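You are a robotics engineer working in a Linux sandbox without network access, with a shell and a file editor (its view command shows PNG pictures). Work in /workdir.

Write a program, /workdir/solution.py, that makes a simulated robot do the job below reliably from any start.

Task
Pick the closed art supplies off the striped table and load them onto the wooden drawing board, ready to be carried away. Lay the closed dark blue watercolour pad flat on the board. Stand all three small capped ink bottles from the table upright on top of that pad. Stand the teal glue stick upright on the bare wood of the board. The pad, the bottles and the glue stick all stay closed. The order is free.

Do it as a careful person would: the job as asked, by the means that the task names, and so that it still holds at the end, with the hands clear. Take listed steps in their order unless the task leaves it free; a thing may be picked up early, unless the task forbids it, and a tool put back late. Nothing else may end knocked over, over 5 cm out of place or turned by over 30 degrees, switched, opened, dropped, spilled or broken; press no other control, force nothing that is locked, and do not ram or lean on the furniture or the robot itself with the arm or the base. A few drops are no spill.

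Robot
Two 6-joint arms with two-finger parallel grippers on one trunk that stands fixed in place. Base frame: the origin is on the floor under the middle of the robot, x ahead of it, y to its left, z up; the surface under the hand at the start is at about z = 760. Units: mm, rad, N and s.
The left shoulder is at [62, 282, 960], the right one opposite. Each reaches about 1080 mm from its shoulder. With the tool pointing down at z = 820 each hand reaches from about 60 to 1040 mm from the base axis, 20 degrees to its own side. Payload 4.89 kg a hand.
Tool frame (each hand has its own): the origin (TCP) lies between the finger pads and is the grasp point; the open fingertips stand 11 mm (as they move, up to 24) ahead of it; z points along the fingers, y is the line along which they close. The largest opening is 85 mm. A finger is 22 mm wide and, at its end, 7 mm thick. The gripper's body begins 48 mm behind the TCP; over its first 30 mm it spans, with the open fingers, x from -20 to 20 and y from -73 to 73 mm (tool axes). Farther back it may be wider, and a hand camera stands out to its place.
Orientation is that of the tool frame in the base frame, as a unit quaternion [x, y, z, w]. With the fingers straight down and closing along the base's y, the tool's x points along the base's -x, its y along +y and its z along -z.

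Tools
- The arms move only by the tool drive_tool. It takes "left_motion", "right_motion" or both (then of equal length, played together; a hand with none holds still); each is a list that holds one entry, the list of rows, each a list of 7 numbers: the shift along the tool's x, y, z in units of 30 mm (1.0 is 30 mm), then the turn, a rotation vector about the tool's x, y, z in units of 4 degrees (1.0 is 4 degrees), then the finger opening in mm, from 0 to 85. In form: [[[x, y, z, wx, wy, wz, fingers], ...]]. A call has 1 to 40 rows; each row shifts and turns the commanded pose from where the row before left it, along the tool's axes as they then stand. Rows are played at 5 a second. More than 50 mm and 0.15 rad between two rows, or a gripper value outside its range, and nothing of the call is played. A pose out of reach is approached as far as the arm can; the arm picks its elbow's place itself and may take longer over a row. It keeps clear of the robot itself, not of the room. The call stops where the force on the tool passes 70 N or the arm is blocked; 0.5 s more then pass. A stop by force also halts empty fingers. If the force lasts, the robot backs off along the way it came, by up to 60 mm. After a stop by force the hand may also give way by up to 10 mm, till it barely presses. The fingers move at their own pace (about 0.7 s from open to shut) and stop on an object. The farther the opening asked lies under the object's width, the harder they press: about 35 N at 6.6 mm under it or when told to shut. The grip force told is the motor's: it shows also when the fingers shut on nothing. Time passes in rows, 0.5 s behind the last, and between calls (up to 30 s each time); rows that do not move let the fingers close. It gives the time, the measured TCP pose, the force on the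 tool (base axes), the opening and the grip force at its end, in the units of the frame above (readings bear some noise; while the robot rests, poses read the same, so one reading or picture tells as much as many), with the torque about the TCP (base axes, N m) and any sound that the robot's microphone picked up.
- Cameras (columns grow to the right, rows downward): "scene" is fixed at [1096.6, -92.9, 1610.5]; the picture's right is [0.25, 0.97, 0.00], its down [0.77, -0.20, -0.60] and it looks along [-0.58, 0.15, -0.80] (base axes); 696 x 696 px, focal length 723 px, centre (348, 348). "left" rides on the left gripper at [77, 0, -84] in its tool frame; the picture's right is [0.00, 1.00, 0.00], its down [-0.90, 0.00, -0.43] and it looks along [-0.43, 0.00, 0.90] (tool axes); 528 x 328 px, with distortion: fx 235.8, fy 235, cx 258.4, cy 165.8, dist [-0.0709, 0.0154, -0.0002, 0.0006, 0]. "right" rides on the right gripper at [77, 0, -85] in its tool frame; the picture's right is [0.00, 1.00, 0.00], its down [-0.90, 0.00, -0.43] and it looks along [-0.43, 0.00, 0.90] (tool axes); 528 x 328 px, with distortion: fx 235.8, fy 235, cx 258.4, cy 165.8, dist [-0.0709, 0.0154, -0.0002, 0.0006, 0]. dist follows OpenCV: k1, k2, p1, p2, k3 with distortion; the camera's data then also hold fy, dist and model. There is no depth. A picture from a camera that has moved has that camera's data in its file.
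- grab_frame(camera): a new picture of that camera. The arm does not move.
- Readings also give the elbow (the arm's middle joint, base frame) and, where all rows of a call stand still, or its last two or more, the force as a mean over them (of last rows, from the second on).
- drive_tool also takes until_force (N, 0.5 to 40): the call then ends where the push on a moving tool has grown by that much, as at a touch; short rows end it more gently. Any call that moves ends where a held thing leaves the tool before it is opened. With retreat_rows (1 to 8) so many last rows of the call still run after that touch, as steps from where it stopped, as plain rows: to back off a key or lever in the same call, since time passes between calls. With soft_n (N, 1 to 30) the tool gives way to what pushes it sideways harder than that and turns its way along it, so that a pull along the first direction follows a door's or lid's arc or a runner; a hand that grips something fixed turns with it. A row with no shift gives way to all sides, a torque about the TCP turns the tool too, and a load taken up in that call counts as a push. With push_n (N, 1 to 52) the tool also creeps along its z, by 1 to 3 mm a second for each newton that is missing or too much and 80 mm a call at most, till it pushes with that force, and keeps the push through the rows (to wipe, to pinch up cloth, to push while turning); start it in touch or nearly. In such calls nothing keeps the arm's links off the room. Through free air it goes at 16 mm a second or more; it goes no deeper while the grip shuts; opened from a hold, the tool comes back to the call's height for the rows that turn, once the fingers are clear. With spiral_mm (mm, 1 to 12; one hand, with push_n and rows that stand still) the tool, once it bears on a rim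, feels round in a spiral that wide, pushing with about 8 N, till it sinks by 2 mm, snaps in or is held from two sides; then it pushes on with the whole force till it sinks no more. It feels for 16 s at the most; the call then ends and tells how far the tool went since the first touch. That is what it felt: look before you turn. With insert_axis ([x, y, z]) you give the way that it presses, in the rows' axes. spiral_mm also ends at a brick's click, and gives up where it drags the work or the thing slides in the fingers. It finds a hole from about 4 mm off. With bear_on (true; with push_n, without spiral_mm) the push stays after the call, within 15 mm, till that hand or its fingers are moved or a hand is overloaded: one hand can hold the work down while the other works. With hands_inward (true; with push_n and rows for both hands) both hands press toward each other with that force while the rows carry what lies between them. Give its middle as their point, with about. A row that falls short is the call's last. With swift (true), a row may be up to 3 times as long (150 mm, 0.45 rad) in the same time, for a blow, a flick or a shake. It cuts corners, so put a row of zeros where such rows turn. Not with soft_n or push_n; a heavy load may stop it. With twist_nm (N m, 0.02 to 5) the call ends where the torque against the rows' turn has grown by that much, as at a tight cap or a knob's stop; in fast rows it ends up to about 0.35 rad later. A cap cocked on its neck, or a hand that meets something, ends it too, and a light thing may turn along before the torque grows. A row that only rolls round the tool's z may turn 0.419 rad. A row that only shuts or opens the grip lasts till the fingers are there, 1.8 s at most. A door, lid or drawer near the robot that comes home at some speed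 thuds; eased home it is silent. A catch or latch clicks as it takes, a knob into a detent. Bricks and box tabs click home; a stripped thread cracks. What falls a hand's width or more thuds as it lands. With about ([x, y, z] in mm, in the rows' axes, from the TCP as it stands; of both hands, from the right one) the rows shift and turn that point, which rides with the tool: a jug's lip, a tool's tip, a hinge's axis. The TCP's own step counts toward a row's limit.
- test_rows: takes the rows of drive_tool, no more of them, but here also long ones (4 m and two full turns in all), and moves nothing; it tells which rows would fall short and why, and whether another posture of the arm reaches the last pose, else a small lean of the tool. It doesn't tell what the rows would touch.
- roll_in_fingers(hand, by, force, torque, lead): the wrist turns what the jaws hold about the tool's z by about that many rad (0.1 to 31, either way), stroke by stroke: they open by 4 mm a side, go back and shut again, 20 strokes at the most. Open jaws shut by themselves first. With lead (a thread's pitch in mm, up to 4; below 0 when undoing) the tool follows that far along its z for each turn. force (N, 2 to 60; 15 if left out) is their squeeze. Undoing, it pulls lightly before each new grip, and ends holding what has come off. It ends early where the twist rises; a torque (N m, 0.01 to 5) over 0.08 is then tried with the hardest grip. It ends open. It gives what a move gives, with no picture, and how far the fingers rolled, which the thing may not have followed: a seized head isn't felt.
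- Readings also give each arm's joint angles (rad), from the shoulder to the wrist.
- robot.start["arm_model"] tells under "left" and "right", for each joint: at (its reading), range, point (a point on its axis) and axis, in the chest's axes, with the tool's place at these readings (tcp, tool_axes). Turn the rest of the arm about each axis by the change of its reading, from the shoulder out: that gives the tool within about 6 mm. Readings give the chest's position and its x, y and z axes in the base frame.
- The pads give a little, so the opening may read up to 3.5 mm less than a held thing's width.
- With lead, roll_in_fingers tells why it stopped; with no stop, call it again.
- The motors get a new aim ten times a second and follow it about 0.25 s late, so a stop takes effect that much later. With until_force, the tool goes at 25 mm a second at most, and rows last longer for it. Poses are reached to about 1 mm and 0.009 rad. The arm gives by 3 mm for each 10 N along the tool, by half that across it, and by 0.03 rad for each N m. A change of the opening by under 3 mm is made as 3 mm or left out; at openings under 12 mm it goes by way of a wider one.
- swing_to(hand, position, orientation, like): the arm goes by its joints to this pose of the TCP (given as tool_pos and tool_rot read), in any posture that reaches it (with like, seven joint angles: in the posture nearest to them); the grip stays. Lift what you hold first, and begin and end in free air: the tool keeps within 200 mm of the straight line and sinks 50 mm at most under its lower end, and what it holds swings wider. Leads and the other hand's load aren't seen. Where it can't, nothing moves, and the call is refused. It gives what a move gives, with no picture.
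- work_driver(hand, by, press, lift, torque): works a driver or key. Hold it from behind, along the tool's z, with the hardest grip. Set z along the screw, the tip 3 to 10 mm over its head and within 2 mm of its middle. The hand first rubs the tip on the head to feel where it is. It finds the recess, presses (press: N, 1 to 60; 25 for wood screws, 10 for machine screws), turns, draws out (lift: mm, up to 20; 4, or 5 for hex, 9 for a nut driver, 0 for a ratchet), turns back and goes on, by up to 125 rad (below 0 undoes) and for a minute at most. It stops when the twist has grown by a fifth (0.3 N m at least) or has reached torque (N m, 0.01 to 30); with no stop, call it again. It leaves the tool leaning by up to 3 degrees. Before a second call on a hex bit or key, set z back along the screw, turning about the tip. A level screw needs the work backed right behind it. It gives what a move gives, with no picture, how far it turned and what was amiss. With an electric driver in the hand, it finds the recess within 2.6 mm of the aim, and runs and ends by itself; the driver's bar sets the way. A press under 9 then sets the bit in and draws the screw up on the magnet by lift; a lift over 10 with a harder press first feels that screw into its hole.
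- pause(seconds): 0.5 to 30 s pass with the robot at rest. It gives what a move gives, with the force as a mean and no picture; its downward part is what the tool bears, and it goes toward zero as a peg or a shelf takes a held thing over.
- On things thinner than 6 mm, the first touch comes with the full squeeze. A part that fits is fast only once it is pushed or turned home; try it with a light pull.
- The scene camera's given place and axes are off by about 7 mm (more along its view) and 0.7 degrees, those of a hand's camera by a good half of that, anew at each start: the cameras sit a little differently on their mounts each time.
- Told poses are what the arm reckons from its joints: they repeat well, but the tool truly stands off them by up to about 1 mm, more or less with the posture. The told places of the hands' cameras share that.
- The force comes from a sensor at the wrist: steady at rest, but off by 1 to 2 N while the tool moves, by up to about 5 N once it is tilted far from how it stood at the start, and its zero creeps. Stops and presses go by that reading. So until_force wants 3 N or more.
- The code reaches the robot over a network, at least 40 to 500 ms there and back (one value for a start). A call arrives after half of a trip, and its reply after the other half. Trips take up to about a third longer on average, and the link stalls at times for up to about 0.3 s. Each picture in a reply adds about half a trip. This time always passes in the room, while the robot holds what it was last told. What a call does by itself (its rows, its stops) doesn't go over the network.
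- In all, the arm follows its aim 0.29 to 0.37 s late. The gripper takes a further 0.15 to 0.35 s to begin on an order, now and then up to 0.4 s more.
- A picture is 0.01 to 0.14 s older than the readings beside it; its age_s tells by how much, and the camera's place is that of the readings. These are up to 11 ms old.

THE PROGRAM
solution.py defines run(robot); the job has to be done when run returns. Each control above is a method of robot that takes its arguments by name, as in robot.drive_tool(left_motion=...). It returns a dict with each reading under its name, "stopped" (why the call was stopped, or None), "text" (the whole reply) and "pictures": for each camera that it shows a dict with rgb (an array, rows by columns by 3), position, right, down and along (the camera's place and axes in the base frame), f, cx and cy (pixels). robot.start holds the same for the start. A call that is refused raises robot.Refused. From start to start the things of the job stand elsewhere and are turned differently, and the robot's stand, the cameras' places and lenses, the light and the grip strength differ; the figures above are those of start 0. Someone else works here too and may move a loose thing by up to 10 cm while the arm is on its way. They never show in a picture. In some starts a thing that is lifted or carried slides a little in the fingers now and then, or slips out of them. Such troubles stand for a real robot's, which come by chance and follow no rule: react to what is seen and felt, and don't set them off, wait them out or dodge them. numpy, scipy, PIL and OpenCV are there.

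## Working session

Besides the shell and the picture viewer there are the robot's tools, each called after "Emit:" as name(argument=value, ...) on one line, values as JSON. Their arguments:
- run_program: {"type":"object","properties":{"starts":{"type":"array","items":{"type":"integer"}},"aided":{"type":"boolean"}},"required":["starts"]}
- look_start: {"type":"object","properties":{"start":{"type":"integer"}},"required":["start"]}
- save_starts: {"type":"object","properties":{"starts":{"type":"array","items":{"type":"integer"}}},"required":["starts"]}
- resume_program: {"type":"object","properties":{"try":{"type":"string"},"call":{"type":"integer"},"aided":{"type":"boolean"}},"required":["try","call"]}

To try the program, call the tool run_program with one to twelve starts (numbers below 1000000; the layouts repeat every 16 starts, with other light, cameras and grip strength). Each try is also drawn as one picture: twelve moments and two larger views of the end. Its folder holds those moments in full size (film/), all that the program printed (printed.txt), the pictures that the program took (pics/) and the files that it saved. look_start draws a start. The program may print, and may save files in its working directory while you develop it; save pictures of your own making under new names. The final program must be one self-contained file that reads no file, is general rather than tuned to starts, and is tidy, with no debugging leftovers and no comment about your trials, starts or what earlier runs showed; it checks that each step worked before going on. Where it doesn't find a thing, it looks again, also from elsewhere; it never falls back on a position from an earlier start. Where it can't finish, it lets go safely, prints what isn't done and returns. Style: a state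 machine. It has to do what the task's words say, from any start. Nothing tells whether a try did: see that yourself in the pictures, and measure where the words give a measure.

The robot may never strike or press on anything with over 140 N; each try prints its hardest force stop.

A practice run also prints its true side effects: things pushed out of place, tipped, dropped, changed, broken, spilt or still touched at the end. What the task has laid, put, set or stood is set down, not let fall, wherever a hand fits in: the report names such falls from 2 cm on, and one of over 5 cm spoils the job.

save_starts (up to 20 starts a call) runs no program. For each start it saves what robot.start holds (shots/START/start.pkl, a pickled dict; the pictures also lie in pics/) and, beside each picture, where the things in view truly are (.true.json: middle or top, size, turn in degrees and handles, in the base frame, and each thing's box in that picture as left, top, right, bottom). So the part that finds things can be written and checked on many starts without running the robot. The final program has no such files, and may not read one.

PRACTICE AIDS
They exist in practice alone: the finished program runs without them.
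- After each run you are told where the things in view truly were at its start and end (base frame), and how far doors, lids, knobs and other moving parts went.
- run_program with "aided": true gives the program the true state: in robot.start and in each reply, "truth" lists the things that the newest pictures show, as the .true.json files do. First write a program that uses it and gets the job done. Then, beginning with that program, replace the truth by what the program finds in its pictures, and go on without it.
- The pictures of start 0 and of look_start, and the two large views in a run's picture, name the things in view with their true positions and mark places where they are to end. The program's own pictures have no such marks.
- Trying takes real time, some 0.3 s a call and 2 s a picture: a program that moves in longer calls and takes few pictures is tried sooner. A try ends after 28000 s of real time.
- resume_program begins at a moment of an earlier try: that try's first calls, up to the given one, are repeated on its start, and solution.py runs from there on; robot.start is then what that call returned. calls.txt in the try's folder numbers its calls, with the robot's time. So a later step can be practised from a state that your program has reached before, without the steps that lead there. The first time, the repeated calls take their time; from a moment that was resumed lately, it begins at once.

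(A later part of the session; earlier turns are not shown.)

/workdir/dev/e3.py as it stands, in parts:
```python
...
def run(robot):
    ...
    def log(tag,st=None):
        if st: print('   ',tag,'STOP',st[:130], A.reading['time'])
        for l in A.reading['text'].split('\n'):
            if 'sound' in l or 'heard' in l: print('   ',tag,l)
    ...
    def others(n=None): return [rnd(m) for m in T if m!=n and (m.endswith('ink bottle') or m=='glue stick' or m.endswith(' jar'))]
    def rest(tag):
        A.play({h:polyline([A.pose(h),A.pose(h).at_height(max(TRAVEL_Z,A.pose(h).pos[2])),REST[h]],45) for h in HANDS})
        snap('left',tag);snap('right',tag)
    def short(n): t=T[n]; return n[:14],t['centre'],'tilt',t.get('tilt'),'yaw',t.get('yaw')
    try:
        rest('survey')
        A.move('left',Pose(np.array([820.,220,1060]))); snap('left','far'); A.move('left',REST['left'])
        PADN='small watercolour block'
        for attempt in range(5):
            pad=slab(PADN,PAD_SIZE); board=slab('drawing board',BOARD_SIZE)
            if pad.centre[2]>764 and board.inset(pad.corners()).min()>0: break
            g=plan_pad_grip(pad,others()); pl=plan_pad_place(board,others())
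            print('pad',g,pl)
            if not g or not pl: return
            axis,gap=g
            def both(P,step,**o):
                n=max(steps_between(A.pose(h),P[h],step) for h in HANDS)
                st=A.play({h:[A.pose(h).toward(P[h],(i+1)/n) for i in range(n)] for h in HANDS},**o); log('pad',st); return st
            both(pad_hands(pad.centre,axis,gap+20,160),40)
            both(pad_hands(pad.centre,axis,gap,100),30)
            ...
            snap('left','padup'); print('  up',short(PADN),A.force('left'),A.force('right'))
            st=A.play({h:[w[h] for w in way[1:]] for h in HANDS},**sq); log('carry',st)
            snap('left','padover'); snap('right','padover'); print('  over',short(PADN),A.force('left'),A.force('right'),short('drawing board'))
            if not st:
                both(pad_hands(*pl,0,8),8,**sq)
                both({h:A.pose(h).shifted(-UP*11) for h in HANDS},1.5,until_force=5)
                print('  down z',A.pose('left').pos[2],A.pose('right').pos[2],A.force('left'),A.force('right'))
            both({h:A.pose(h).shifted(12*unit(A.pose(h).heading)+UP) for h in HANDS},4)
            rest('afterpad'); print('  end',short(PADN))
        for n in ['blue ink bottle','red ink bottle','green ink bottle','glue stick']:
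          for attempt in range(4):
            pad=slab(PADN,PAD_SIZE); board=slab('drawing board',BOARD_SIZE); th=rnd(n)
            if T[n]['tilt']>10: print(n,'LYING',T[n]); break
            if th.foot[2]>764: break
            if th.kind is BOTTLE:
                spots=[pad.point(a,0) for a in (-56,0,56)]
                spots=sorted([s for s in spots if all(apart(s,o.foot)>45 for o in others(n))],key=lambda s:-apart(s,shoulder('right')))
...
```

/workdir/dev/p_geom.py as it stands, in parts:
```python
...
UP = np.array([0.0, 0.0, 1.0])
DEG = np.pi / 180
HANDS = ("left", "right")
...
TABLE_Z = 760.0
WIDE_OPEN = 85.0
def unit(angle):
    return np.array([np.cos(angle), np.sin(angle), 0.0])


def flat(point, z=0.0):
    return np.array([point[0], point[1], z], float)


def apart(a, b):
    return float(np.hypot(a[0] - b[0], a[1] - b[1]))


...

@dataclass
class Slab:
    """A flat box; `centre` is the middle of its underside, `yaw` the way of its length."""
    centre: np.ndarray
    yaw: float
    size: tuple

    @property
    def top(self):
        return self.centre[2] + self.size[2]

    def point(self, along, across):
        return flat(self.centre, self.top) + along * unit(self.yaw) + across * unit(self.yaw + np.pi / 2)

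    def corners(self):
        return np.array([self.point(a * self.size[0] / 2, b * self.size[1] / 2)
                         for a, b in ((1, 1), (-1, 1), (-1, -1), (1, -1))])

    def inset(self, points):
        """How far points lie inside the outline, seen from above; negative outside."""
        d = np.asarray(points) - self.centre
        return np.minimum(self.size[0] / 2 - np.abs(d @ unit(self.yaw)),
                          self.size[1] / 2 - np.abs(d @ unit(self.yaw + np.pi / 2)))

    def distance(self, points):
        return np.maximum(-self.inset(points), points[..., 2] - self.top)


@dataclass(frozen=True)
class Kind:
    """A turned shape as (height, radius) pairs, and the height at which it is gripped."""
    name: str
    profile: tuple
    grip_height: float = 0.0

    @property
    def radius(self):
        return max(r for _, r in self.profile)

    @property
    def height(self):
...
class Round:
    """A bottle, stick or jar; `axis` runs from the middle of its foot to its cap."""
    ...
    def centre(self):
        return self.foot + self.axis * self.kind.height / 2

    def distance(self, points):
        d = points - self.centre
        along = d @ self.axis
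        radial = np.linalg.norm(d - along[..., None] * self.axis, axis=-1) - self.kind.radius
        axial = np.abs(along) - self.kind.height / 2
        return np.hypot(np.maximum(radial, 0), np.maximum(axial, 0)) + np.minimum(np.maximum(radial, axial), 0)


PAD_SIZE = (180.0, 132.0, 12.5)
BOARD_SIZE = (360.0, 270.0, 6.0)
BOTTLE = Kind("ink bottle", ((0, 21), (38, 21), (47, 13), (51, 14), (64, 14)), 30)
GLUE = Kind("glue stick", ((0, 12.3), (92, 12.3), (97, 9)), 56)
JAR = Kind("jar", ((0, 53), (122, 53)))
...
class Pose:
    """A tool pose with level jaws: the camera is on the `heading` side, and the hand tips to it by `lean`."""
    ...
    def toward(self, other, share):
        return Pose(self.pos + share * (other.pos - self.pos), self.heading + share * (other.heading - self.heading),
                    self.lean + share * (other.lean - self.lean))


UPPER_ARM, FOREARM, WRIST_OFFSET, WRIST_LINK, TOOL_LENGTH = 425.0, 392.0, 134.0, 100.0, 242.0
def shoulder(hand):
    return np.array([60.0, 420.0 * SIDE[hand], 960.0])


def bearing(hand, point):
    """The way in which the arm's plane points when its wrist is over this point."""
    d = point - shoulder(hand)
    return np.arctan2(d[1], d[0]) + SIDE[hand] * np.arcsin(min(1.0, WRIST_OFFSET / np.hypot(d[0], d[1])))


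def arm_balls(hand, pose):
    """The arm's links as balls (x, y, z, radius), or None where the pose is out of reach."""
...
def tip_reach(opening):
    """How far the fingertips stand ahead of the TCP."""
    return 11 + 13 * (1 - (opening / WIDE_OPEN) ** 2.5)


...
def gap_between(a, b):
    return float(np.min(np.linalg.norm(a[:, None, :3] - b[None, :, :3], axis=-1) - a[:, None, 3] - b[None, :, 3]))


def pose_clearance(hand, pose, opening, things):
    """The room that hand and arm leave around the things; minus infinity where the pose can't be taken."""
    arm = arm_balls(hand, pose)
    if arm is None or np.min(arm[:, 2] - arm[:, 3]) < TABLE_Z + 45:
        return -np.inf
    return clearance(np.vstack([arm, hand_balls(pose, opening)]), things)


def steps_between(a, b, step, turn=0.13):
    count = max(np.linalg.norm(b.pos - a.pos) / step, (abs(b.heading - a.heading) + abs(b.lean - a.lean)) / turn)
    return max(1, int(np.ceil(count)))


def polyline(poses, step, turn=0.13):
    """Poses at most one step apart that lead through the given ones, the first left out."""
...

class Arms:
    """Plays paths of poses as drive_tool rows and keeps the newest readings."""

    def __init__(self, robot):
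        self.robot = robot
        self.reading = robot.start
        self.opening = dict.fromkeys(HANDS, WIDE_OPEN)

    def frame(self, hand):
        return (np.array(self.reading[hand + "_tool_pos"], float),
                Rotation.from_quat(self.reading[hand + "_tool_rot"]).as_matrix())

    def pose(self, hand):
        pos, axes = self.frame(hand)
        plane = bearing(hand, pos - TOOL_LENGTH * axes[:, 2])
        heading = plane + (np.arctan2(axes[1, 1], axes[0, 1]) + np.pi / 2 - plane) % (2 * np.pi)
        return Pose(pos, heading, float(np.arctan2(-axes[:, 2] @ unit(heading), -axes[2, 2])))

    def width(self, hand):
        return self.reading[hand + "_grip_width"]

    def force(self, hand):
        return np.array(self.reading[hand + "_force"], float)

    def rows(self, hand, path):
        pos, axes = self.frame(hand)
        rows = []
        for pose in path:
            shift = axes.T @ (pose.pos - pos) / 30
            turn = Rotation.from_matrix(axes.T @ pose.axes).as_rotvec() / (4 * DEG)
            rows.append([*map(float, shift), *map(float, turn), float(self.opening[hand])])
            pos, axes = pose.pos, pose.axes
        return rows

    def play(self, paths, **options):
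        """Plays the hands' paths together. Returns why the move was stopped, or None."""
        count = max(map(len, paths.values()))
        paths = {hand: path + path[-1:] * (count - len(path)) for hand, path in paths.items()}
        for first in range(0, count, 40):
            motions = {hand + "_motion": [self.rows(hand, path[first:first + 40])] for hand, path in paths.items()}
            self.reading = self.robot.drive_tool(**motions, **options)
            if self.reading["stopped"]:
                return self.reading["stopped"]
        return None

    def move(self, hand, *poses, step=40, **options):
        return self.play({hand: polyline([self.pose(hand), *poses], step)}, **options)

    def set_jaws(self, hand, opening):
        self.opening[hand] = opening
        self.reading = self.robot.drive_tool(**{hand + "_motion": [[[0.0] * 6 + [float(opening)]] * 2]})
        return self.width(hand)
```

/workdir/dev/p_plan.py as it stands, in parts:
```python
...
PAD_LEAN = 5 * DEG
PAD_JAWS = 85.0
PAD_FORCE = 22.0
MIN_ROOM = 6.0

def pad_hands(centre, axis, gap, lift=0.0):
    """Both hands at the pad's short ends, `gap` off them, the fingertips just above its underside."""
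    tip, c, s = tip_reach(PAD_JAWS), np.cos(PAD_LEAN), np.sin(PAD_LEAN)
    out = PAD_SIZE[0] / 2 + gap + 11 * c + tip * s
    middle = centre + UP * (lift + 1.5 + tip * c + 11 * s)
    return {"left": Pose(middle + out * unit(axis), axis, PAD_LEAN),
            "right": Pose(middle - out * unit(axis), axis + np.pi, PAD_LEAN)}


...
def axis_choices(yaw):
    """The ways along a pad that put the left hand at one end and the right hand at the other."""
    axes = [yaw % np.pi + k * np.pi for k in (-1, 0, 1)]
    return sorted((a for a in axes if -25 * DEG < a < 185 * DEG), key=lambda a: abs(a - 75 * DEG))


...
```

```bash
cd /workdir; for d in $(ls -d runs/* | tail -2); do echo == $d; ls $d; cat $d/log.txt; done
```

```text
== runs/007_start0
calls.txt
data.pkl
film
film.png
log.txt
pics
printed.txt
solution.py
pad (0.0, 16) (array([649.6, 196.2, 766. ]), 1.4835298641951802)
    pad STOP stopped in row 7 (right hand): the force on the tool changed by as much as was asked; the commanded pose now lies on the row's lin 25.0
  squeeze 203.60088408452452 [23.6 -0.8  0.2] [-23.4  -1.7   4.7] carry z 797.4168548492335
  up ('small watercol', [515.0, -100.0, 788.0], 'tilt', 0, 'yaw', 0.0) [21.7  0.1 -1. ] [-21.3   0.5  -1.3]
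  over ('small watercol', [530.0, 45.0, 770.0], 'tilt', 2, 'yaw', 42.0) [-1.5 19.9 -1.7] [  1.1 -21.    1.5] ('drawing board', [655.0, 258.0, 763.0], 'tilt', 0, 'yaw', 85.0)
  down z 779.7 778.2 [ 0.5 -0.4  1. ] [ 0.1 -0.3  0.3]
  end ('small watercol', [530.0, 45.0, 770.0], 'tilt', 2, 'yaw', 42.0)
pad (0.7330382858376184, 16) (array([649.6, 196.2, 766. ]), 1.4835298641951802)
    pad STOP stopped in row 6 (left hand): the force on the tool changed by as much as was asked; the commanded pose now lies on the row's line 61.5
    pad STOP stopped in row 7 (left hand): the force on the tool changed by as much as was asked; the commanded pose now lies on the row's line 64.7
  squeeze 203.58843287377596 [22.3 20.1  1.2] [-21.1 -22.2   6.5] carry z 797.4168548492335
  up ('small watercol', [531.0, 45.0, 789.0], 'tilt', 2, 'yaw', 42.0) [16.2 15.3 -1.8] [-15.5 -15.3  -1.3]
  over ('small watercol', [580.0, 105.0, 771.0], 'tilt', 0, 'yaw', 58.0) [ 1.1  0.3 -1. ] [-0.4 -0.9 -0.3] ('drawing board', [655.0, 258.0, 763.0], 'tilt', 0, 'yaw', 85.0)
    pad STOP stopped in row 4 (right hand): the force on the tool changed by as much as was asked; the commanded pose now lies on the row's lin 77.0
  down z 785.1 789.5 [ 0.  -0.1 -0.6] [ 0.7 -0.6  2.5]
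  end ('small watercol', [580.0, 105.0, 771.0], 'tilt', 0, 'yaw', 58.0)
pad (1.0122909661567112, 16) (array([649.6, 196.2, 766. ]), 1.4835298641951802)
    pad STOP stopped in row 7 (right hand): the force on the tool changed by as much as was asked; the commanded pose now lies on the row's lin 99.1
  squeeze 203.53154546654432 [11.  19.7  0.2] [-11.9 -21.5   4.1] carry z 797.4168548492335
  up ('small watercol', [580.0, 106.0, 788.0], 'tilt', 0, 'yaw', 58.0) [11.3 19.1 -1.8] [-11.9 -18.3  -1.2]
  over ('small watercol', [627.0, 167.0, 771.0], 'tilt', 0, 'yaw', 76.0) [ 0.9 -0.7  0. ] [-0.8 -0.2  0.2] ('drawing board', [655.0, 258.0, 763.0], 'tilt', 0, 'yaw', 85.0)
    pad STOP stopped in row 4 (right hand): the force on the tool changed by as much as was asked; the commanded pose now lies on the row's lin 109.7
  down z 784.9 789.3 [1.  0.3 0. ] [-0.2 -0.3  3. ]
  end ('small watercol', [627.0, 166.0, 771.0], 'tilt', 0, 'yaw', 77.0)
pad (1.3439035240356338, 16) (array([649.6, 196.2, 766. ]), 1.4835298641951802)
    pad STOP stopped in row 7 (right hand): the force on the tool changed by as much as was asked; the commanded pose now lies on the row's lin 131.4
  squeeze 203.8282119825418 [ 5.9 21.4 -1.4] [ -5.8 -21.9   3.7] carry z 797.4168548492335
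  up ('small watercol', [628.0, 167.0, 788.0], 'tilt', 1, 'yaw', 77.0) [ 5.6 20.2 -0.3] [ -4.6 -20.5  -1.5]
  over ('small watercol', [649.0, 196.0, 790.0], 'tilt', 1, 'yaw', 85.0) [ 2.  11.7 -1.2] [ -1.4 -11.4  -0.7] ('drawing board', [655.0, 258.0, 763.0], 'tilt', 0, 'yaw', 85.0)
    pad STOP stopped in row 8 (right hand): the force on the tool changed by as much as was asked; the commanded pose now lies on the row's lin 142.1
  down z 779.6 780.0 [ 0.5  1.9 -1.2] [-0.2 -2.4  0.7]
  end ('small watercol', [649.0, 197.0, 771.0], 'tilt', 0, 'yaw', 85.0)
blue ink bottle left lean 0 head 157 177 cost 27
  up w 41.9 41.9 33.7 ('blue ink bottl', [701.0, -1.0, 827.0], 'tilt', 1, 'yaw', -90.0) rel [ 1.2 -0.5  1. ]
  over w 41.9 ('blue ink bottl', [656.0, 253.0, 828.0], 'tilt', 1, 'yaw', -70.0) rel [1. 0. 1.]
  contact 0.20000000000004547 True
  end ('blue ink bottl', [654.0, 253.0, 809.0], 'tilt', 0, 'yaw', -70.0)
red ink bottle right lean 0 head 183 214 cost 30
  up w 41.9 41.9 34.4 ('red ink bottle', [570.0, -259.0, 827.0], 'tilt', 1, 'yaw', -90.0) rel [-0.1  0.5  1.1]
  over w 41.9 ('red ink bottle', [642.0, 142.0, 830.0], 'tilt', 0, 'yaw', -59.0) rel [-0.8  0.1  1.6]
  contact -0.5 True
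  end ('red ink bottle', [644.0, 141.0, 809.0], 'tilt', 0, 'yaw', -59.0)
green ink bottle right lean 0 head 179 262 cost 32
  up w 41.9 41.9 33.6 ('green ink bott', [679.0, -300.0, 887.0], 'tilt', 1, 'yaw', -90.0) rel [-0.3  0.5  0.7]
  over w 41.9 ('green ink bott', [647.0, 196.0, 888.0], 'tilt', 0, 'yaw', -6.0) rel [ 0.3 -0.2  1.6]
  contact -0.2999999999999545 True
  end ('green ink bott', [650.0, 197.0, 809.0], 'tilt', 0, 'yaw', -6.0)
glue stick left lean 0 head 180 188 cost 27
  up w 27.7 27.7 29.3 ('glue stick', [849.0, 287.0, 843.0], 'tilt', 1, 'yaw', 35.0) rel [ 0.  -0.7 -8.2]
  over w 27.7 ('glue stick', [751.0, 379.0, 843.0], 'tilt', 0, 'yaw', 43.0) rel [ 0.4 -0.7 -7.4]
  contact 0.39999999999997726 True
  end ('glue stick', [751.0, 379.0, 814.0], 'tilt', 0, 'yaw', 43.0)
== runs/007_start10
calls.txt
data.pkl
film
film.png
log.txt
pics
printed.txt
solution.py
pad None (array([584.2, 327.1, 766. ]), 1.6231562043547265)
```

```bash
cd /workdir/dev && cat > e4.py <<'E'
import functools
print=functools.partial(print,file=open("log.txt","w"),flush=True)
np.set_printoptions(precision=1, suppress=True, linewidth=160)
def run(robot):
    global PAD_JAWS
    A=Arms(robot); T={}
    PADN='small watercolour block'
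    def snap(c):
        r=robot.grab_frame(camera=c)
        for t in r['truth']: T[t['name']]=t
    def short(n): t=T[n]; return t['centre'],'tilt',t.get('tilt'),'yaw',t.get('yaw')
    def both(P,step,**o):
        n=max(steps_between(A.pose(h),P[h],step) for h in HANDS)
        return A.play({h:[A.pose(h).toward(P[h],(i+1)/n) for i in range(n)] for h in HANDS},**o)
    for t in robot.start['truth']: T[t['name']]=t
    A.move('right',Pose(np.array([480.,-400,850])))
    for w in (85,70,55,40,20):
        A.set_jaws('right',w)
        A.move('right',Pose(np.array([480.,-400,790])),step=15)
        A.move('right',Pose(np.array([480.,-400,765])),step=1.5,until_force=4)
        print('tip',w,A.width('right'),A.pose('right').pos[2]-760,A.force('right'),tip_reach(w))
        A.move('right',Pose(np.array([480.,-400,800])))
    A.move('right',Pose(np.array([480.,-400,950])))
    PAD_JAWS=55.
    for h in HANDS: A.opening[h]=PAD_JAWS
    t=T[PADN]; c=flat(t['centre'],760); axis=axis_choices(t['yaw']*DEG)[0]; print(axis)
    both(pad_hands(c,axis,30,160),40); both(pad_hands(c,axis,10,25),20); both(pad_hands(c,axis,10),5,until_force=5)
    both(pad_hands(c,axis,-3),3,until_force=8)
    sq=dict(hands_inward=True,push_n=PAD_FORCE)
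    A.play({h:[A.pose(h)]*3 for h in HANDS},**sq)
    both(pad_hands(c,axis,0,90),8,**sq)
    def state(tag):
        snap('left')
        print(tag,A.reading['time'],A.reading['stopped'],'gap',round(apart(A.pose('left').pos,A.pose('right').pos),1),A.pose('left').pos,A.pose('right').pos,round(A.pose('left').heading/DEG,1),A.force('left'),A.force('right'),short(PADN))
    state('up')
    def about(shift,turn,n,**o):
        mid=(A.pose('left').pos+A.pose('right').pos)/2; args={}
        for h in HANDS:
            pos,R=A.frame(h); rows=[]
            for i in range(n):
                rows.append([*map(float,R.T@shift/n/30),*map(float,R.T@UP*turn/n/(4*DEG)),PAD_JAWS])
                R=Rotation.from_rotvec(UP*turn/n).as_matrix()@R
            args[h+'_motion']=[rows]
        pos,R=A.frame('right')
        A.reading=robot.drive_tool(**args,about=[float(v) for v in R.T@(mid-pos)],**o)
    about(np.array([0,40.,0]),10*DEG,5,**sq); state('about')
    about(np.array([20,60.,0]),35*DEG,12,**sq); state('about')
    about(np.array([40,120.,0]),45*DEG,16,**sq); state('about')
    about(np.array([-40,-120.,0]),-45*DEG,16); state('pos')
    about(np.array([40,120.,0]),45*DEG,16); state('pos')
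    about(np.array([0,0.,-72]),0,9,**sq); state('low')
    about(np.array([0,0.,-16]),0,10,until_force=4,**sq); state('touch')
E
cat p_geom.py p_plan.py e4.py > ../solution.py
```

```text
(no output)
```

Emit:
run_program(starts=[9], aided=true)

```text
start 9: the program ran to its end; ended at 85 s after 43 calls; force stops 0; side effects: drawing board is still touched; picture: runs/008_start9/film.png
truly, at the start (base frame, mm): small watercolour block middle [486.0, -62.0, 765.0], turned 0.0 degrees; drawing board middle [576.0, 184.0, 763.0], turned -178.0 degrees; red ink bottle middle [520.0, -260.0, 791.0], turned -90.0 degrees; green ink bottle middle [630.0, -300.0, 791.0], turned -90.0 degrees; blue ink bottle middle [650.0, 0.0, 791.0], turned -90.0 degrees; glue stick middle [828.0, 245.0, 808.0], turned 166.0 degrees; lid middle [630.0, -300.0, 818.0], turned -90.0 degrees; lid middle [650.0, 0.0, 818.0], turned -90.0 degrees; lid middle [520.0, -260.0, 818.0], turned -90.0 degrees; mixing dish middle [745.0, -410.0, 767.0], turned -87.0 degrees; small watercolour block cover middle [486.0, -63.0, 772.0], turned to -0.0 degrees (shut 0.0, open 180.0); mixing flap middle [790.0, -215.0, 772.0], turned to 180.0 degrees (shut 0.0, open 180.0); measuring jug middle [745.0, -640.0, 832.0], turned -98.0 degrees; sponge middle [890.0, -400.0, 776.0]; pearl green pan middle [860.0, -253.0, 767.0], turned -90.0 degrees; mint pan middle [882.0, -301.0, 767.0], turned -90.0 degrees
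truly, at the end (base frame, mm): small watercolour block middle [502.0, -114.0, 765.0], turned -1.0 degrees; drawing board middle [575.0, 185.0, 763.0], turned -178.0 degrees; red ink bottle middle [520.0, -260.0, 791.0], turned -90.0 degrees; green ink bottle middle [630.0, -300.0, 791.0], turned -90.0 degrees; blue ink bottle middle [650.0, 0.0, 791.0], turned -90.0 degrees; glue stick middle [828.0, 245.0, 808.0], turned 166.0 degrees; lid middle [650.0, 0.0, 818.0], turned -90.0 degrees; small watercolour block cover middle [502.0, -115.0, 772.0], turned to -0.0 degrees (shut 0.0, open 180.0); flower painting middle [843.0, 30.0, 761.0], its own corners [[764.0, 112.0, 762.0], [775.0, -56.0, 763.0], [920.0, -50.0, 762.0], [914.0, 115.0, 762.0]], 0% lying open; paper towel middle [770.0, -145.0, 760.0], its own corners [[717.0, -64.0, 761.0], [690.0, -201.0, 760.0], [823.0, -227.0, 760.0], [849.0, -89.0, 761.0]], 0% lying open; lid middle [520.0, -260.0, 818.0], turned -90.0 degrees; bronze pan middle [861.0, -125.0, 767.0], turned -90.0 degrees; copper pan middle [861.0, -141.0, 767.0], turned -90.0 degrees; mixing flap middle [790.0, -215.0, 772.0], turned to 180.0 degrees (shut 0.0, open 180.0); olive pan middle [883.0, -125.0, 767.0], turned -90.0 degrees; deep gold pan middle [861.0, -157.0, 767.0], turned -90.0 degrees
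truly, parts that move: small watercolour block cover turns from 0 (shut) to 180 (open) degrees: -0 at the start, -0 to -0 on the way, -0 at the end; mixing flap turns from 0 (shut) to 180 (open) degrees: 180 at the start, 180 to 180 on the way, 180 at the end
```

```bash
cd /workdir; for d in $(ls -d runs/* | tail -1); do echo == $d; cat $d/log.txt; done
```

```text
== runs/008_start9
tip 85 85.1 10.600000000000023 [-0.3  0.5  1.3] 11.0
tip 70 70.4 16.0 [-0.2  0.4  1.2] 15.999057707075153
tip 55 55.0 19.700000000000045 [-0.1  0.5  1.2] 19.62172776654957
tip 40 40.3 22.200000000000045 [-0.2  0.4  1.1] 22.02509587766689
tip 20 20.5 24.100000000000023 [ 0.2 -0.1  0.7] 23.650882975726248
0.0
up 57.9 stopped in row 11 (right hand): the arm was blocked (hand on the other arm); the commanded pose is now the measured one gap 96.4 [535.6 -57.5 864.1] [439.3 -61.7 864.9] 0.7 [ 0.   0.  -0.2] [-0.2 -0.3 -0.1] ([502.0, -114.0, 765.0], 'tilt', 0, 'yaw', -1.0)
about 60.5 None gap 83.3 [527.3  -8.6 864.6] [446.4 -28.4 865.1] 10.7 [19.7  2.2 -1.5] [-19.6  -2.2   1.9] ([502.0, -114.0, 765.0], 'tilt', 0, 'yaw', -1.0)
about 64.6 None gap 79.4 [534.7  68.  864.3] [481.9   8.7 864.7] 46.2 [21.  10.7 -4. ] [-21.  -11.1   4.1] ([502.0, -114.0, 765.0], 'tilt', 0, 'yaw', -1.0)
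about 69.4 None gap 78.9 [550.2 193.4 868.7] [555.3 114.7 857.4] 90.8 [ 1.5  9.9 -3. ] [ -2.4 -10.    2.7] ([502.0, -114.0, 765.0], 'tilt', 0, 'yaw', -1.0)
pos 74.2 None gap 78.8 [536.9  64.7 869. ] [485.6   4.9 857.5] 45.3 [3.4 9.4 4.2] [-3.3 -7.7 -3.7] ([502.0, -114.0, 765.0], 'tilt', 0, 'yaw', -1.0)
pos 79.0 None gap 78.6 [549.  193.9 869.3] [554.7 115.5 857.6] 90.7 [ 1.5  7.5 -1.6] [-1.9 -7.5  1.6] ([502.0, -114.0, 765.0], 'tilt', 0, 'yaw', -1.0)
low 82.3 None gap 72.1 [550.6 190.6 799.7] [555.6 118.7 788.1] 90.7 [-0.6 21.2  5.5] [  1.3 -18.6   3. ] ([502.0, -114.0, 765.0], 'tilt', 0, 'yaw', -1.0)
touch 84.4 stopped in row 4 (left hand): the force on the tool changed by as much as was asked (hand on the other arm); the commanded pose now lies on the row's line, as far along as the tool got gap 70.5 [550.5 189.2 797.5] [557.  119.  787.5] 90.7 [-0.2  0.3  0.4] [-0.8  1.4  1. ] ([502.0, -114.0, 765.0], 'tilt', 0, 'yaw', -1.0)
```

```bash
cd /workdir/dev && python3 - <<'E'
s=open('e4.py').read()
a=s.index("    A.move('right',Pose(np.array([480.,-400,850])))"); b=s.index("    PAD_JAWS=55.")
s=s[:a]+s[b:]
a=s.index("    t=T[PADN]; c="); b=s.index("    both(pad_hands(c,axis,-3)")
s=s[:a]+'''    for k in range(3):
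        t=T[PADN]; c=flat(t['centre'],760); axis=axis_choices(t['yaw']*DEG)[0]; print(axis)
        both(pad_hands(c,axis,20,160),40); both(pad_hands(c,axis,10,25),20); both(pad_hands(c,axis,10),5,until_force=5)
        snap('left')
        if apart(T[PADN]['centre'],c)<3: break
        both(pad_hands(c,axis,20,160),40)
'''+s[b:]
open('e4.py','w').write(s)
E
cat p_geom.py p_plan.py e4.py > ../solution.py
```

```text
(no output)
```

Emit:
run_program(starts=[9], aided=true)

```text
start 9: the program ran to its end; ended at 46 s after 22 calls; force stops 0; side effects: small block is still touched; small block cover is still touched; picture: runs/009_start9/film.png
truly, at the start (base frame, mm): small watercolour block middle [486.0, -62.0, 765.0], turned 0.0 degrees; drawing board middle [576.0, 184.0, 763.0], turned -178.0 degrees; red ink bottle middle [520.0, -260.0, 791.0], turned -90.0 degrees; green ink bottle middle [630.0, -300.0, 791.0], turned -90.0 degrees; blue ink bottle middle [650.0, 0.0, 791.0], turned -90.0 degrees; glue stick middle [828.0, 245.0, 808.0], turned 166.0 degrees; lid middle [630.0, -300.0, 818.0], turned -90.0 degrees; lid middle [650.0, 0.0, 818.0], turned -90.0 degrees; lid middle [520.0, -260.0, 818.0], turned -90.0 degrees; mixing dish middle [745.0, -410.0, 767.0], turned -87.0 degrees; small watercolour block cover middle [486.0, -63.0, 772.0], turned to -0.0 degrees (shut 0.0, open 180.0); mixing flap middle [790.0, -215.0, 772.0], turned to 180.0 degrees (shut 0.0, open 180.0); measuring jug middle [745.0, -640.0, 832.0], turned -98.0 degrees; sponge middle [890.0, -400.0, 776.0]; pearl green pan middle [860.0, -253.0, 767.0], turned -90.0 degrees; mint pan middle [882.0, -301.0, 767.0], turned -90.0 degrees
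truly, at the end (base frame, mm): small watercolour block middle [555.0, 150.0, 771.0], turned 89.0 degrees; drawing board middle [576.0, 184.0, 763.0], turned -178.0 degrees; red ink bottle middle [520.0, -260.0, 791.0], turned -90.0 degrees; green ink bottle middle [630.0, -300.0, 791.0], turned -90.0 degrees; blue ink bottle middle [650.0, 0.0, 791.0], turned -90.0 degrees; glue stick middle [828.0, 245.0, 808.0], turned 166.0 degrees; small watercolour block cover middle [556.0, 150.0, 780.0], turned to 2.3 degrees (shut 0.0, open 180.0); lid middle [650.0, 0.0, 818.0], turned -90.0 degrees; flower painting middle [843.0, 30.0, 761.0], its own corners [[764.0, 112.0, 762.0], [775.0, -56.0, 763.0], [920.0, -50.0, 762.0], [914.0, 115.0, 762.0]], 0% lying open; paper towel middle [770.0, -145.0, 760.0], its own corners [[717.0, -64.0, 761.0], [690.0, -201.0, 760.0], [823.0, -227.0, 760.0], [849.0, -89.0, 761.0]], 0% lying open; lid middle [520.0, -260.0, 818.0], turned -90.0 degrees; mixing flap middle [790.0, -215.0, 772.0], turned to 180.0 degrees (shut 0.0, open 180.0); bronze pan middle [861.0, -125.0, 767.0], turned -90.0 degrees; lid middle [630.0, -300.0, 818.0], turned -90.0 degrees; copper pan middle [861.0, -141.0, 767.0], turned -90.0 degrees; deep gold pan middle [861.0, -157.0, 767.0], turned -90.0 degrees
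truly, parts that move: small watercolour block cover turns from 0 (shut) to 180 (open) degrees: -0 at the start, -0 to 2.3 on the way, 2.3 at the end; mixing flap turns from 0 (shut) to 180 (open) degrees: 180 at the start, 180 to 180 on the way, 180 at the end
```

```bash
cd /workdir; for d in $(ls -d runs/* | tail -1); do echo == $d; cat $d/log.txt; done
```

```text
== runs/009_start9
0.0
up 18.5 None gap 204.9 [588.5 -62.2 871.2] [383.6 -63.  869.5] -0.2 [22.2  1.4 -1.5] [-22.6  -0.8  -1.5] ([486.0, -63.0, 854.0], 'tilt', 1, 'yaw', 0.0)
about 21.1 None gap 204.6 [587.7  -5.6 871. ] [386.3 -41.8 870.3] 9.9 [21.8  4.9 -0.4] [-22.3  -6.   -0.5] ([487.0, -24.0, 855.0], 'tilt', 0, 'yaw', 10.0)
about 25.3 None gap 205.1 [582.  105.  871.2] [436.3 -39.3 871.4] 44.7 [14.4 17.3 -0.9] [-15.4 -17.3  -0.8] ([509.0, 33.0, 856.0], 'tilt', 1, 'yaw', 45.0)
about 30.1 None gap 206.0 [556.7 253.9 868.1] [551.   48.  876.8] 89.3 [-3.4  8.6 -0.8] [ 2.2 -8.5 -0.6] ([554.0, 151.0, 857.0], 'tilt', 3, 'yaw', 89.0)
pos 34.9 None gap 206.2 [587.  101.3 869.6] [437.6 -40.8 875.4] 44.4 [ 3.8  9.5 -1.2] [-4.2 -7.7 -0.6] ([512.0, 30.0, 857.0], 'tilt', 3, 'yaw', 44.0)
pos 39.6 None gap 206.1 [556.8 253.5 868.4] [550.2  47.5 876.2] 89.4 [-2.8  8.4 -1.2] [ 2.1 -7.9 -0.9] ([554.0, 151.0, 857.0], 'tilt', 4, 'yaw', 88.0)
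low 43.0 None gap 204.7 [557.  252.6 795.6] [552.9  47.9 804.8] 89.2 [-3.5 22.3 -1. ] [  3.2 -22.1   0.5] ([555.0, 151.0, 785.0], 'tilt', 4, 'yaw', 89.0)
touch 45.5 stopped in row 6 (left hand): the force on the tool changed by as much as was asked; the commanded pose now lies on the row's line, as far along as the tool got gap 204.5 [556.7 252.3 789.8] [551.8  47.9 797.3] 89.0 [-0.3  2.  -0.6] [-0.2 -1.6 -0.4] ([555.0, 150.0, 773.0], 'tilt', 1, 'yaw', 89.0)
```

```bash
cd /workdir/dev && python3 - <<'E'
s=open('p_geom.py').read()
a=s.index("class Arms:")
s=s[:a]+'''class Arms:
    """Plays paths of poses as drive_tool rows, and keeps the newest readings and the commanded frames."""

    def __init__(self, robot):
        self.robot = robot
        self.reading = robot.start
        self.opening = dict.fromkeys(HANDS, WIDE_OPEN)
        self.aim = {hand: self.frame(hand) for hand in HANDS}

    def frame(self, hand):
        return (np.array(self.reading[hand + "_tool_pos"], float),
                Rotation.from_quat(self.reading[hand + "_tool_rot"]).as_matrix())

    def pose(self, hand):
        pos, axes = self.frame(hand)[0], self.aim[hand][1]
        plane = bearing(hand, pos - TOOL_LENGTH * axes[:, 2])
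        heading = plane + (np.arctan2(axes[1, 1], axes[0, 1]) + np.pi / 2 - plane) % (2 * np.pi)
        return Pose(pos, heading, float(np.arctan2(-axes[:, 2] @ unit(heading), -axes[2, 2])))

    def width(self, hand):
        return self.reading[hand + "_grip_width"]

    def force(self, hand):
        return np.array(self.reading[hand + "_force"], float)

    def rows(self, hand, path):
        pos, axes = self.aim[hand]
        rows = []
        for pose in path:
            shift = axes.T @ (pose.pos - pos) / 30
            turn = Rotation.from_matrix(axes.T @ pose.axes).as_rotvec() / (4 * DEG)
            rows.append([*map(float, shift), *map(float, turn), float(self.opening[hand])])
            pos, axes = pose.pos, pose.axes
        self.aim[hand] = pos, axes
        return rows

    def settle_aim(self, hand):
        """With no load on the hand, the commanded pose is the measured one."""
        pos, axes = self.frame(hand)
        astray = Rotation.from_matrix(axes.T @ self.aim[hand][1]).magnitude() > 0.02
        self.aim[hand] = pos, axes if astray else self.aim[hand][1]

    def play(self, paths, pressing=False, **options):
        """Plays the hands' paths together. Returns why the move was stopped, or None."""
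        count = max(map(len, paths.values()))
        paths = {hand: path + path[-1:] * (count - len(path)) for hand, path in paths.items()}
        stopped = None
        for first in range(0, count, 40):
            motions = {hand + "_motion": [self.rows(hand, path[first:first + 40])] for hand, path in paths.items()}
            self.reading = self.robot.drive_tool(**motions, **options)
            stopped = self.reading["stopped"]
            if stopped or not pressing:
                for hand in paths:
                    self.settle_aim(hand)
            if stopped:
                break
        return stopped

    def move(self, hand, *poses, step=40, **options):
        return self.play({hand: polyline([self.pose(hand), *poses], step)}, **options)

    def move_both(self, poses, step=40, **options):
        starts = {hand: replace(self.pose(hand), pos=self.aim[hand][0]) for hand in HANDS}
        count = max(steps_between(starts[hand], poses[hand], step) for hand in HANDS)
        return self.play({hand: [starts[hand].toward(poses[hand], (i + 1) / count) for i in range(count)]
                          for hand in HANDS}, **options)

    def set_jaws(self, hand, opening):
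        self.opening[hand] = opening
        self.reading = self.robot.drive_tool(**{hand + "_motion": [[[0.0] * 6 + [float(opening)]] * 2]})
        return self.width(hand)
'''
s=s.replace('''        radial = np.linalg.norm(d - along[..., None] * self.axis, axis=-1) - self.kind.radius
        axial = np.abs(along) - self.kind.height / 2
        return np.hypot(np.maximum(radial, 0), np.maximum(axial, 0)) + np.minimum(np.maximum(radial, axial), 0)
''','''        radial = np.linalg.norm(d - along[..., None] * self.axis, axis=-1)
        nearest = np.inf
        for height, radius in self.kind.profile[1:]:
            out, over = radial - radius, np.abs(along + (self.kind.height - height) / 2) - height / 2
            nearest = np.minimum(nearest, np.hypot(np.maximum(out, 0), np.maximum(over, 0))
                                 + np.minimum(np.maximum(out, over), 0))
        return nearest
''').replace('((0, 21), (38, 21), (47, 13), (51, 14), (64, 14))','((0, 21), (41, 21), (48, 14), (64, 14))')
open('p_geom.py','w').write(s)

s=open('p_plan.py').read()
a=s.index("def pad_hands"); b=s.index("@dataclass\nclass Transfer")
s=s[:a]+'''@dataclass
class PadHold:
    """Both hands at the pad's short ends: the left one on the `axis` side, the jaws open by `jaws`."""
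    centre: np.ndarray
    axis: float
    jaws: float

    def hands(self, gap, lift=0.0):
        """The poses with the fingertips `gap` off the ends and just above the pad's underside."""
        tip, c, s = tip_reach(self.jaws), np.cos(PAD_LEAN), np.sin(PAD_LEAN)
        out = PAD_SIZE[0] / 2 + gap + 11 * c + tip * s
        middle = self.centre + UP * (lift + 1.5 + tip * c + 11 * s)
        return {"left": Pose(middle + out * unit(self.axis), self.axis, PAD_LEAN),
                "right": Pose(middle - out * unit(self.axis), self.axis + np.pi, PAD_LEAN)}

    def clearance(self, gap, lift, things):
        poses = self.hands(gap, lift)
        room = min(pose_clearance(hand, poses[hand], self.jaws, things) for hand in HANDS)
        if room > -np.inf and gap_between(*(arm_balls(hand, poses[hand]) for hand in HANDS)) < 25:
            return -np.inf
        return room


def axis_choices(yaw):
    """The ways along a pad that put the left hand at one end and the right hand at the other."""
    axes = [yaw % np.pi + k * np.pi for k in (-1, 0, 1)]
    return sorted((a for a in axes if -25 * DEG < a < 185 * DEG), key=lambda a: abs(a - 75 * DEG))


def plan_pad_grip(pad, things):
    """How to hold the pad and the gap to go down at, or None where there is no room."""
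    for gap in (14, 10, 7):
        for jaws in (72, 55, 40):
            for axis in axis_choices(pad.yaw):
                hold = PadHold(pad.centre, axis, jaws)
                if all(hold.clearance(g, lift, things) > MIN_ROOM for g in (0, gap) for lift in (0, 20, 50, 120)):
                    return hold, gap
    return None


def plan_pad_place(board, jaws, things):
    """Where the pad goes: square on the board, well inside it, toward the side that both arms reach."""
    best = np.inf, None
    for turn in (0, np.pi / 2):
        length, width = PAD_SIZE[:2] if turn == 0 else PAD_SIZE[1::-1]
        room_x, room_y = (BOARD_SIZE[0] - length) / 2 - 28, (BOARD_SIZE[1] - width) / 2 - 28
        for axis in axis_choices(board.yaw + turn):
            for along in np.linspace(-room_x, room_x, 5):
                for across in np.linspace(-room_y, room_y, 3):
                    hold = PadHold(board.point(along, across), axis, jaws)
                    cost = (apart(hold.centre, shoulder("right")) + 120 * abs(axis - 90 * DEG)
                            + 0.9 * abs(across) + 0.8 * (room_x - abs(along)))
                    outline = Slab(hold.centre, axis, PAD_SIZE)
                    if (cost < best[0] and all(outline.inset(t.centre) < -t.kind.radius - 25 for t in things)
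                            and all(hold.clearance(12, lift, things) > 12 for lift in (0, 40, 110))):
                        best = cost, hold
    return best[1]


def plan_pad_carry(start, end, things):
    """The lowest level way for pad and hands, as a list of holds; None if there is none."""
    count = int(max(apart(start.centre, end.centre) / 10, abs(end.axis - start.axis) / 0.05, 4))
    shares = np.cumsum(np.minimum(np.minimum(np.arange(count + 3), np.arange(count + 3, 0, -1)), 3))
    for z in TABLE_Z + np.array([24, 45, 82, 115, 140]):
        for bow in (0, -50, 50, -100, -150):
            way = [PadHold(flat(start.centre + s * (end.centre - start.centre), z) + bow * np.sin(np.pi * s) * unit(0),
                           start.axis + s * (end.axis - start.axis), start.jaws) for s in shares / shares[-1]]
            if all(hold.clearance(0, 0, things) > min(14, start.clearance(0, 0, things) - 1)
                   and all(t.centre[2] + t.kind.height / 2 + 14 < z
                           or Slab(hold.centre, hold.axis, PAD_SIZE).inset(t.centre) < -t.kind.radius - 14 for t in things)
                   and hold.centre[0] > min(start.centre[0], end.centre[0]) - 30 for hold in way[2::2]):
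                return way
    return None


'''+s[b:]
s=s.replace("PAD_JAWS = 85.0\nPAD_FORCE = 22.0","PAD_FORCE = 28.0")
open('p_plan.py','w').write(s)

s=open('e3.py').read()
a=s.index("            g=plan_pad_grip"); b=s.index("            rest('afterpad')")
s=s[:a]+'''            g=plan_pad_grip(pad,others()); pl=g and plan_pad_place(board,g[0].jaws,others())
            print('pad',g,pl)
            if not g or not pl: return
            hold,gap=g
            def both(P,step,**o):
                st=A.move_both(P,step,**o); log('pad',st); return st
            for h in HANDS: A.opening[h]=hold.jaws
            both(hold.hands(gap+20,160),40)
            both(hold.hands(gap,100),30)
            snap('left','padhover');snap('right','padhover')
            if apart(T[PADN]['centre'],pad.centre)>3: print('moved at hover',short(PADN)); continue
            both(hold.hands(gap,25),20)
            both(hold.hands(gap),5,until_force=5)
            snap('left','padlow');snap('right','padlow')
            if apart(T[PADN]['centre'],pad.centre)>3:
                print('moved at low',short(PADN)); both(hold.hands(gap,100),30); continue
            def state(tag):
                l,r=A.pose('left').pos,A.pose('right').pos
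                print('  ',tag,'gap',round(apart(l,r),1),'z',l[2]-A.aim['left'][0][2],r[2]-A.aim['right'][0][2],A.force('left'),A.force('right'),short(PADN))
            bite=-3.0
            both(hold.hands(bite),2.5,pressing=True,until_force=40); state('squeeze')
            f=(A.force('left')-A.force('right'))@unit(hold.axis)/2
            bite-=np.clip((PAD_FORCE-f)*0.15,-3,3)
            both(hold.hands(bite),2.5,pressing=True); state(f'squeeze {bite:.1f}')
            way=plan_pad_carry(hold,pl,others()); print('   carry z',way[0].centre[2],len(way))
            both(way[0].hands(bite),8,pressing=True)
            snap('left','padup'); state('up')
            st=A.play({h:[w.hands(bite)[h] for w in way[1:]] for h in HANDS},pressing=True); log('carry',st)
            snap('left','padover'); snap('right','padover'); state('over')
            if not st:
                both(pl.hands(bite,6),8,pressing=True); state('low')
                both(pl.hands(bite,-1),2,pressing=True); state('down')
            both(pl.hands(12,0),3); state('free')
            for h in HANDS: A.opening[h]=85
'''+s[b:]
s=s.replace("'z',l[2]-A.aim['left'][0][2],r[2]-A.aim['right'][0][2]","'z',np.array([l[2]-A.aim['left'][0][2],r[2]-A.aim['right'][0][2]])")
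open('e3.py','w').write(s)
E
cat p_geom.py p_plan.py e3.py > ../solution.py; cd ..; cat > dev/t_plan.py <<'E'
import sys,json,time; sys.path.insert(0,'/workdir')
exec(open('/workdir/dev/p_geom.py').read()+open('/workdir/dev/p_plan.py').read())
np.set_printoptions(precision=0,suppress=True)
def layout(s):
    T={}
    for c in ['scene','right','left']:
        for t in json.load(open(f'/workdir/shots/{s}/pics/000_{c}.true.json'))['things']: T[t['name']]=t
    off=np.array(T['blue ink bottle']['centre'])-[700,0,791]
    pad=Slab(flat(T['small watercolour block']['centre'],760),T['small watercolour block']['yaw']*DEG,PAD_SIZE)
    board=Slab(flat(T['drawing board']['centre'],760),T['drawing board']['yaw']*DEG,BOARD_SIZE)
    bs=[Round(BOTTLE,flat(T[c+' ink bottle']['centre'],760)) for c in('blue','red','green')]
    glue=Round(GLUE,flat(T['glue stick']['centre'],760))
    jars=[Round(JAR,off+[1045,11,760]),Round(Kind('j',((0,42),(110,42))),off+[1150,170,760])]
    return pad,board,bs,glue,jars
if __name__=='__main__':
  for s in range(16):
    t0=time.time()
    pad,board,bs,glue,jars=layout(s); th=bs+[glue]+jars
    g=plan_pad_grip(pad,th); pl=plan_pad_place(board,g[0].jaws if g else 72,th)
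    way=g and pl and plan_pad_carry(g[0],pl,th)
    print(s,g and (round(g[0].axis/DEG),g[0].jaws,g[1]),pl and (pl.centre,round(pl.axis/DEG)),way and (way[0].centre[2]-760,len(way)),round(time.time()-t0,1))
E
python3 dev/t_plan.py
```

```text
0 (0, 72, 14) (array([650., 196., 766.]), 85) (np.float64(24.0), 35) 0.1
1 (100, 72, 14) (array([537., 226., 766.]), 86) (np.float64(24.0), 33) 0.0
2 (104, 72, 14) (array([495., 289., 766.]), 90) (np.float64(24.0), 37) 0.1
3 (8, 72, 14) (array([617., 221., 766.]), 57) (np.float64(45.0), 32) 0.1
4 (66, 72, 14) (array([648., 272., 766.]), 95) (np.float64(24.0), 36) 0.1
5 (162, 72, 14) (array([539., 149., 766.]), 87) (np.float64(24.0), 35) 0.1
6 (-4, 72, 14) (array([586., 226., 766.]), 80) (np.float64(24.0), 36) 0.1
7 None (array([465., 254., 766.]), 98) None 0.1
8 (27, 72, 14) (array([536., 270., 766.]), 93) (np.float64(24.0), 42) 0.1
9 (0, 72, 14) (array([490., 181., 766.]), 92) (np.float64(24.0), 35) 0.1
10 (-9, 72, 14) (array([584., 327., 766.]), 93) (np.float64(82.0), 42) 0.1
11 (116, 72, 14) (array([527., 179., 766.]), 79) (np.float64(24.0), 34) 0.1
12 (89, 72, 14) (array([522., 331., 766.]), 89) (np.float64(24.0), 46) 0.1
13 (155, 72, 14) (array([579., 380., 766.]), 85) (np.float64(82.0), 47) 0.2
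14 (139, 72, 14) (array([547., 309., 766.]), 99) (np.float64(24.0), 38) 0.1
15 (-10, 72, 14) (array([562., 271., 766.]), 79) (np.float64(45.0), 34) 0.1
```

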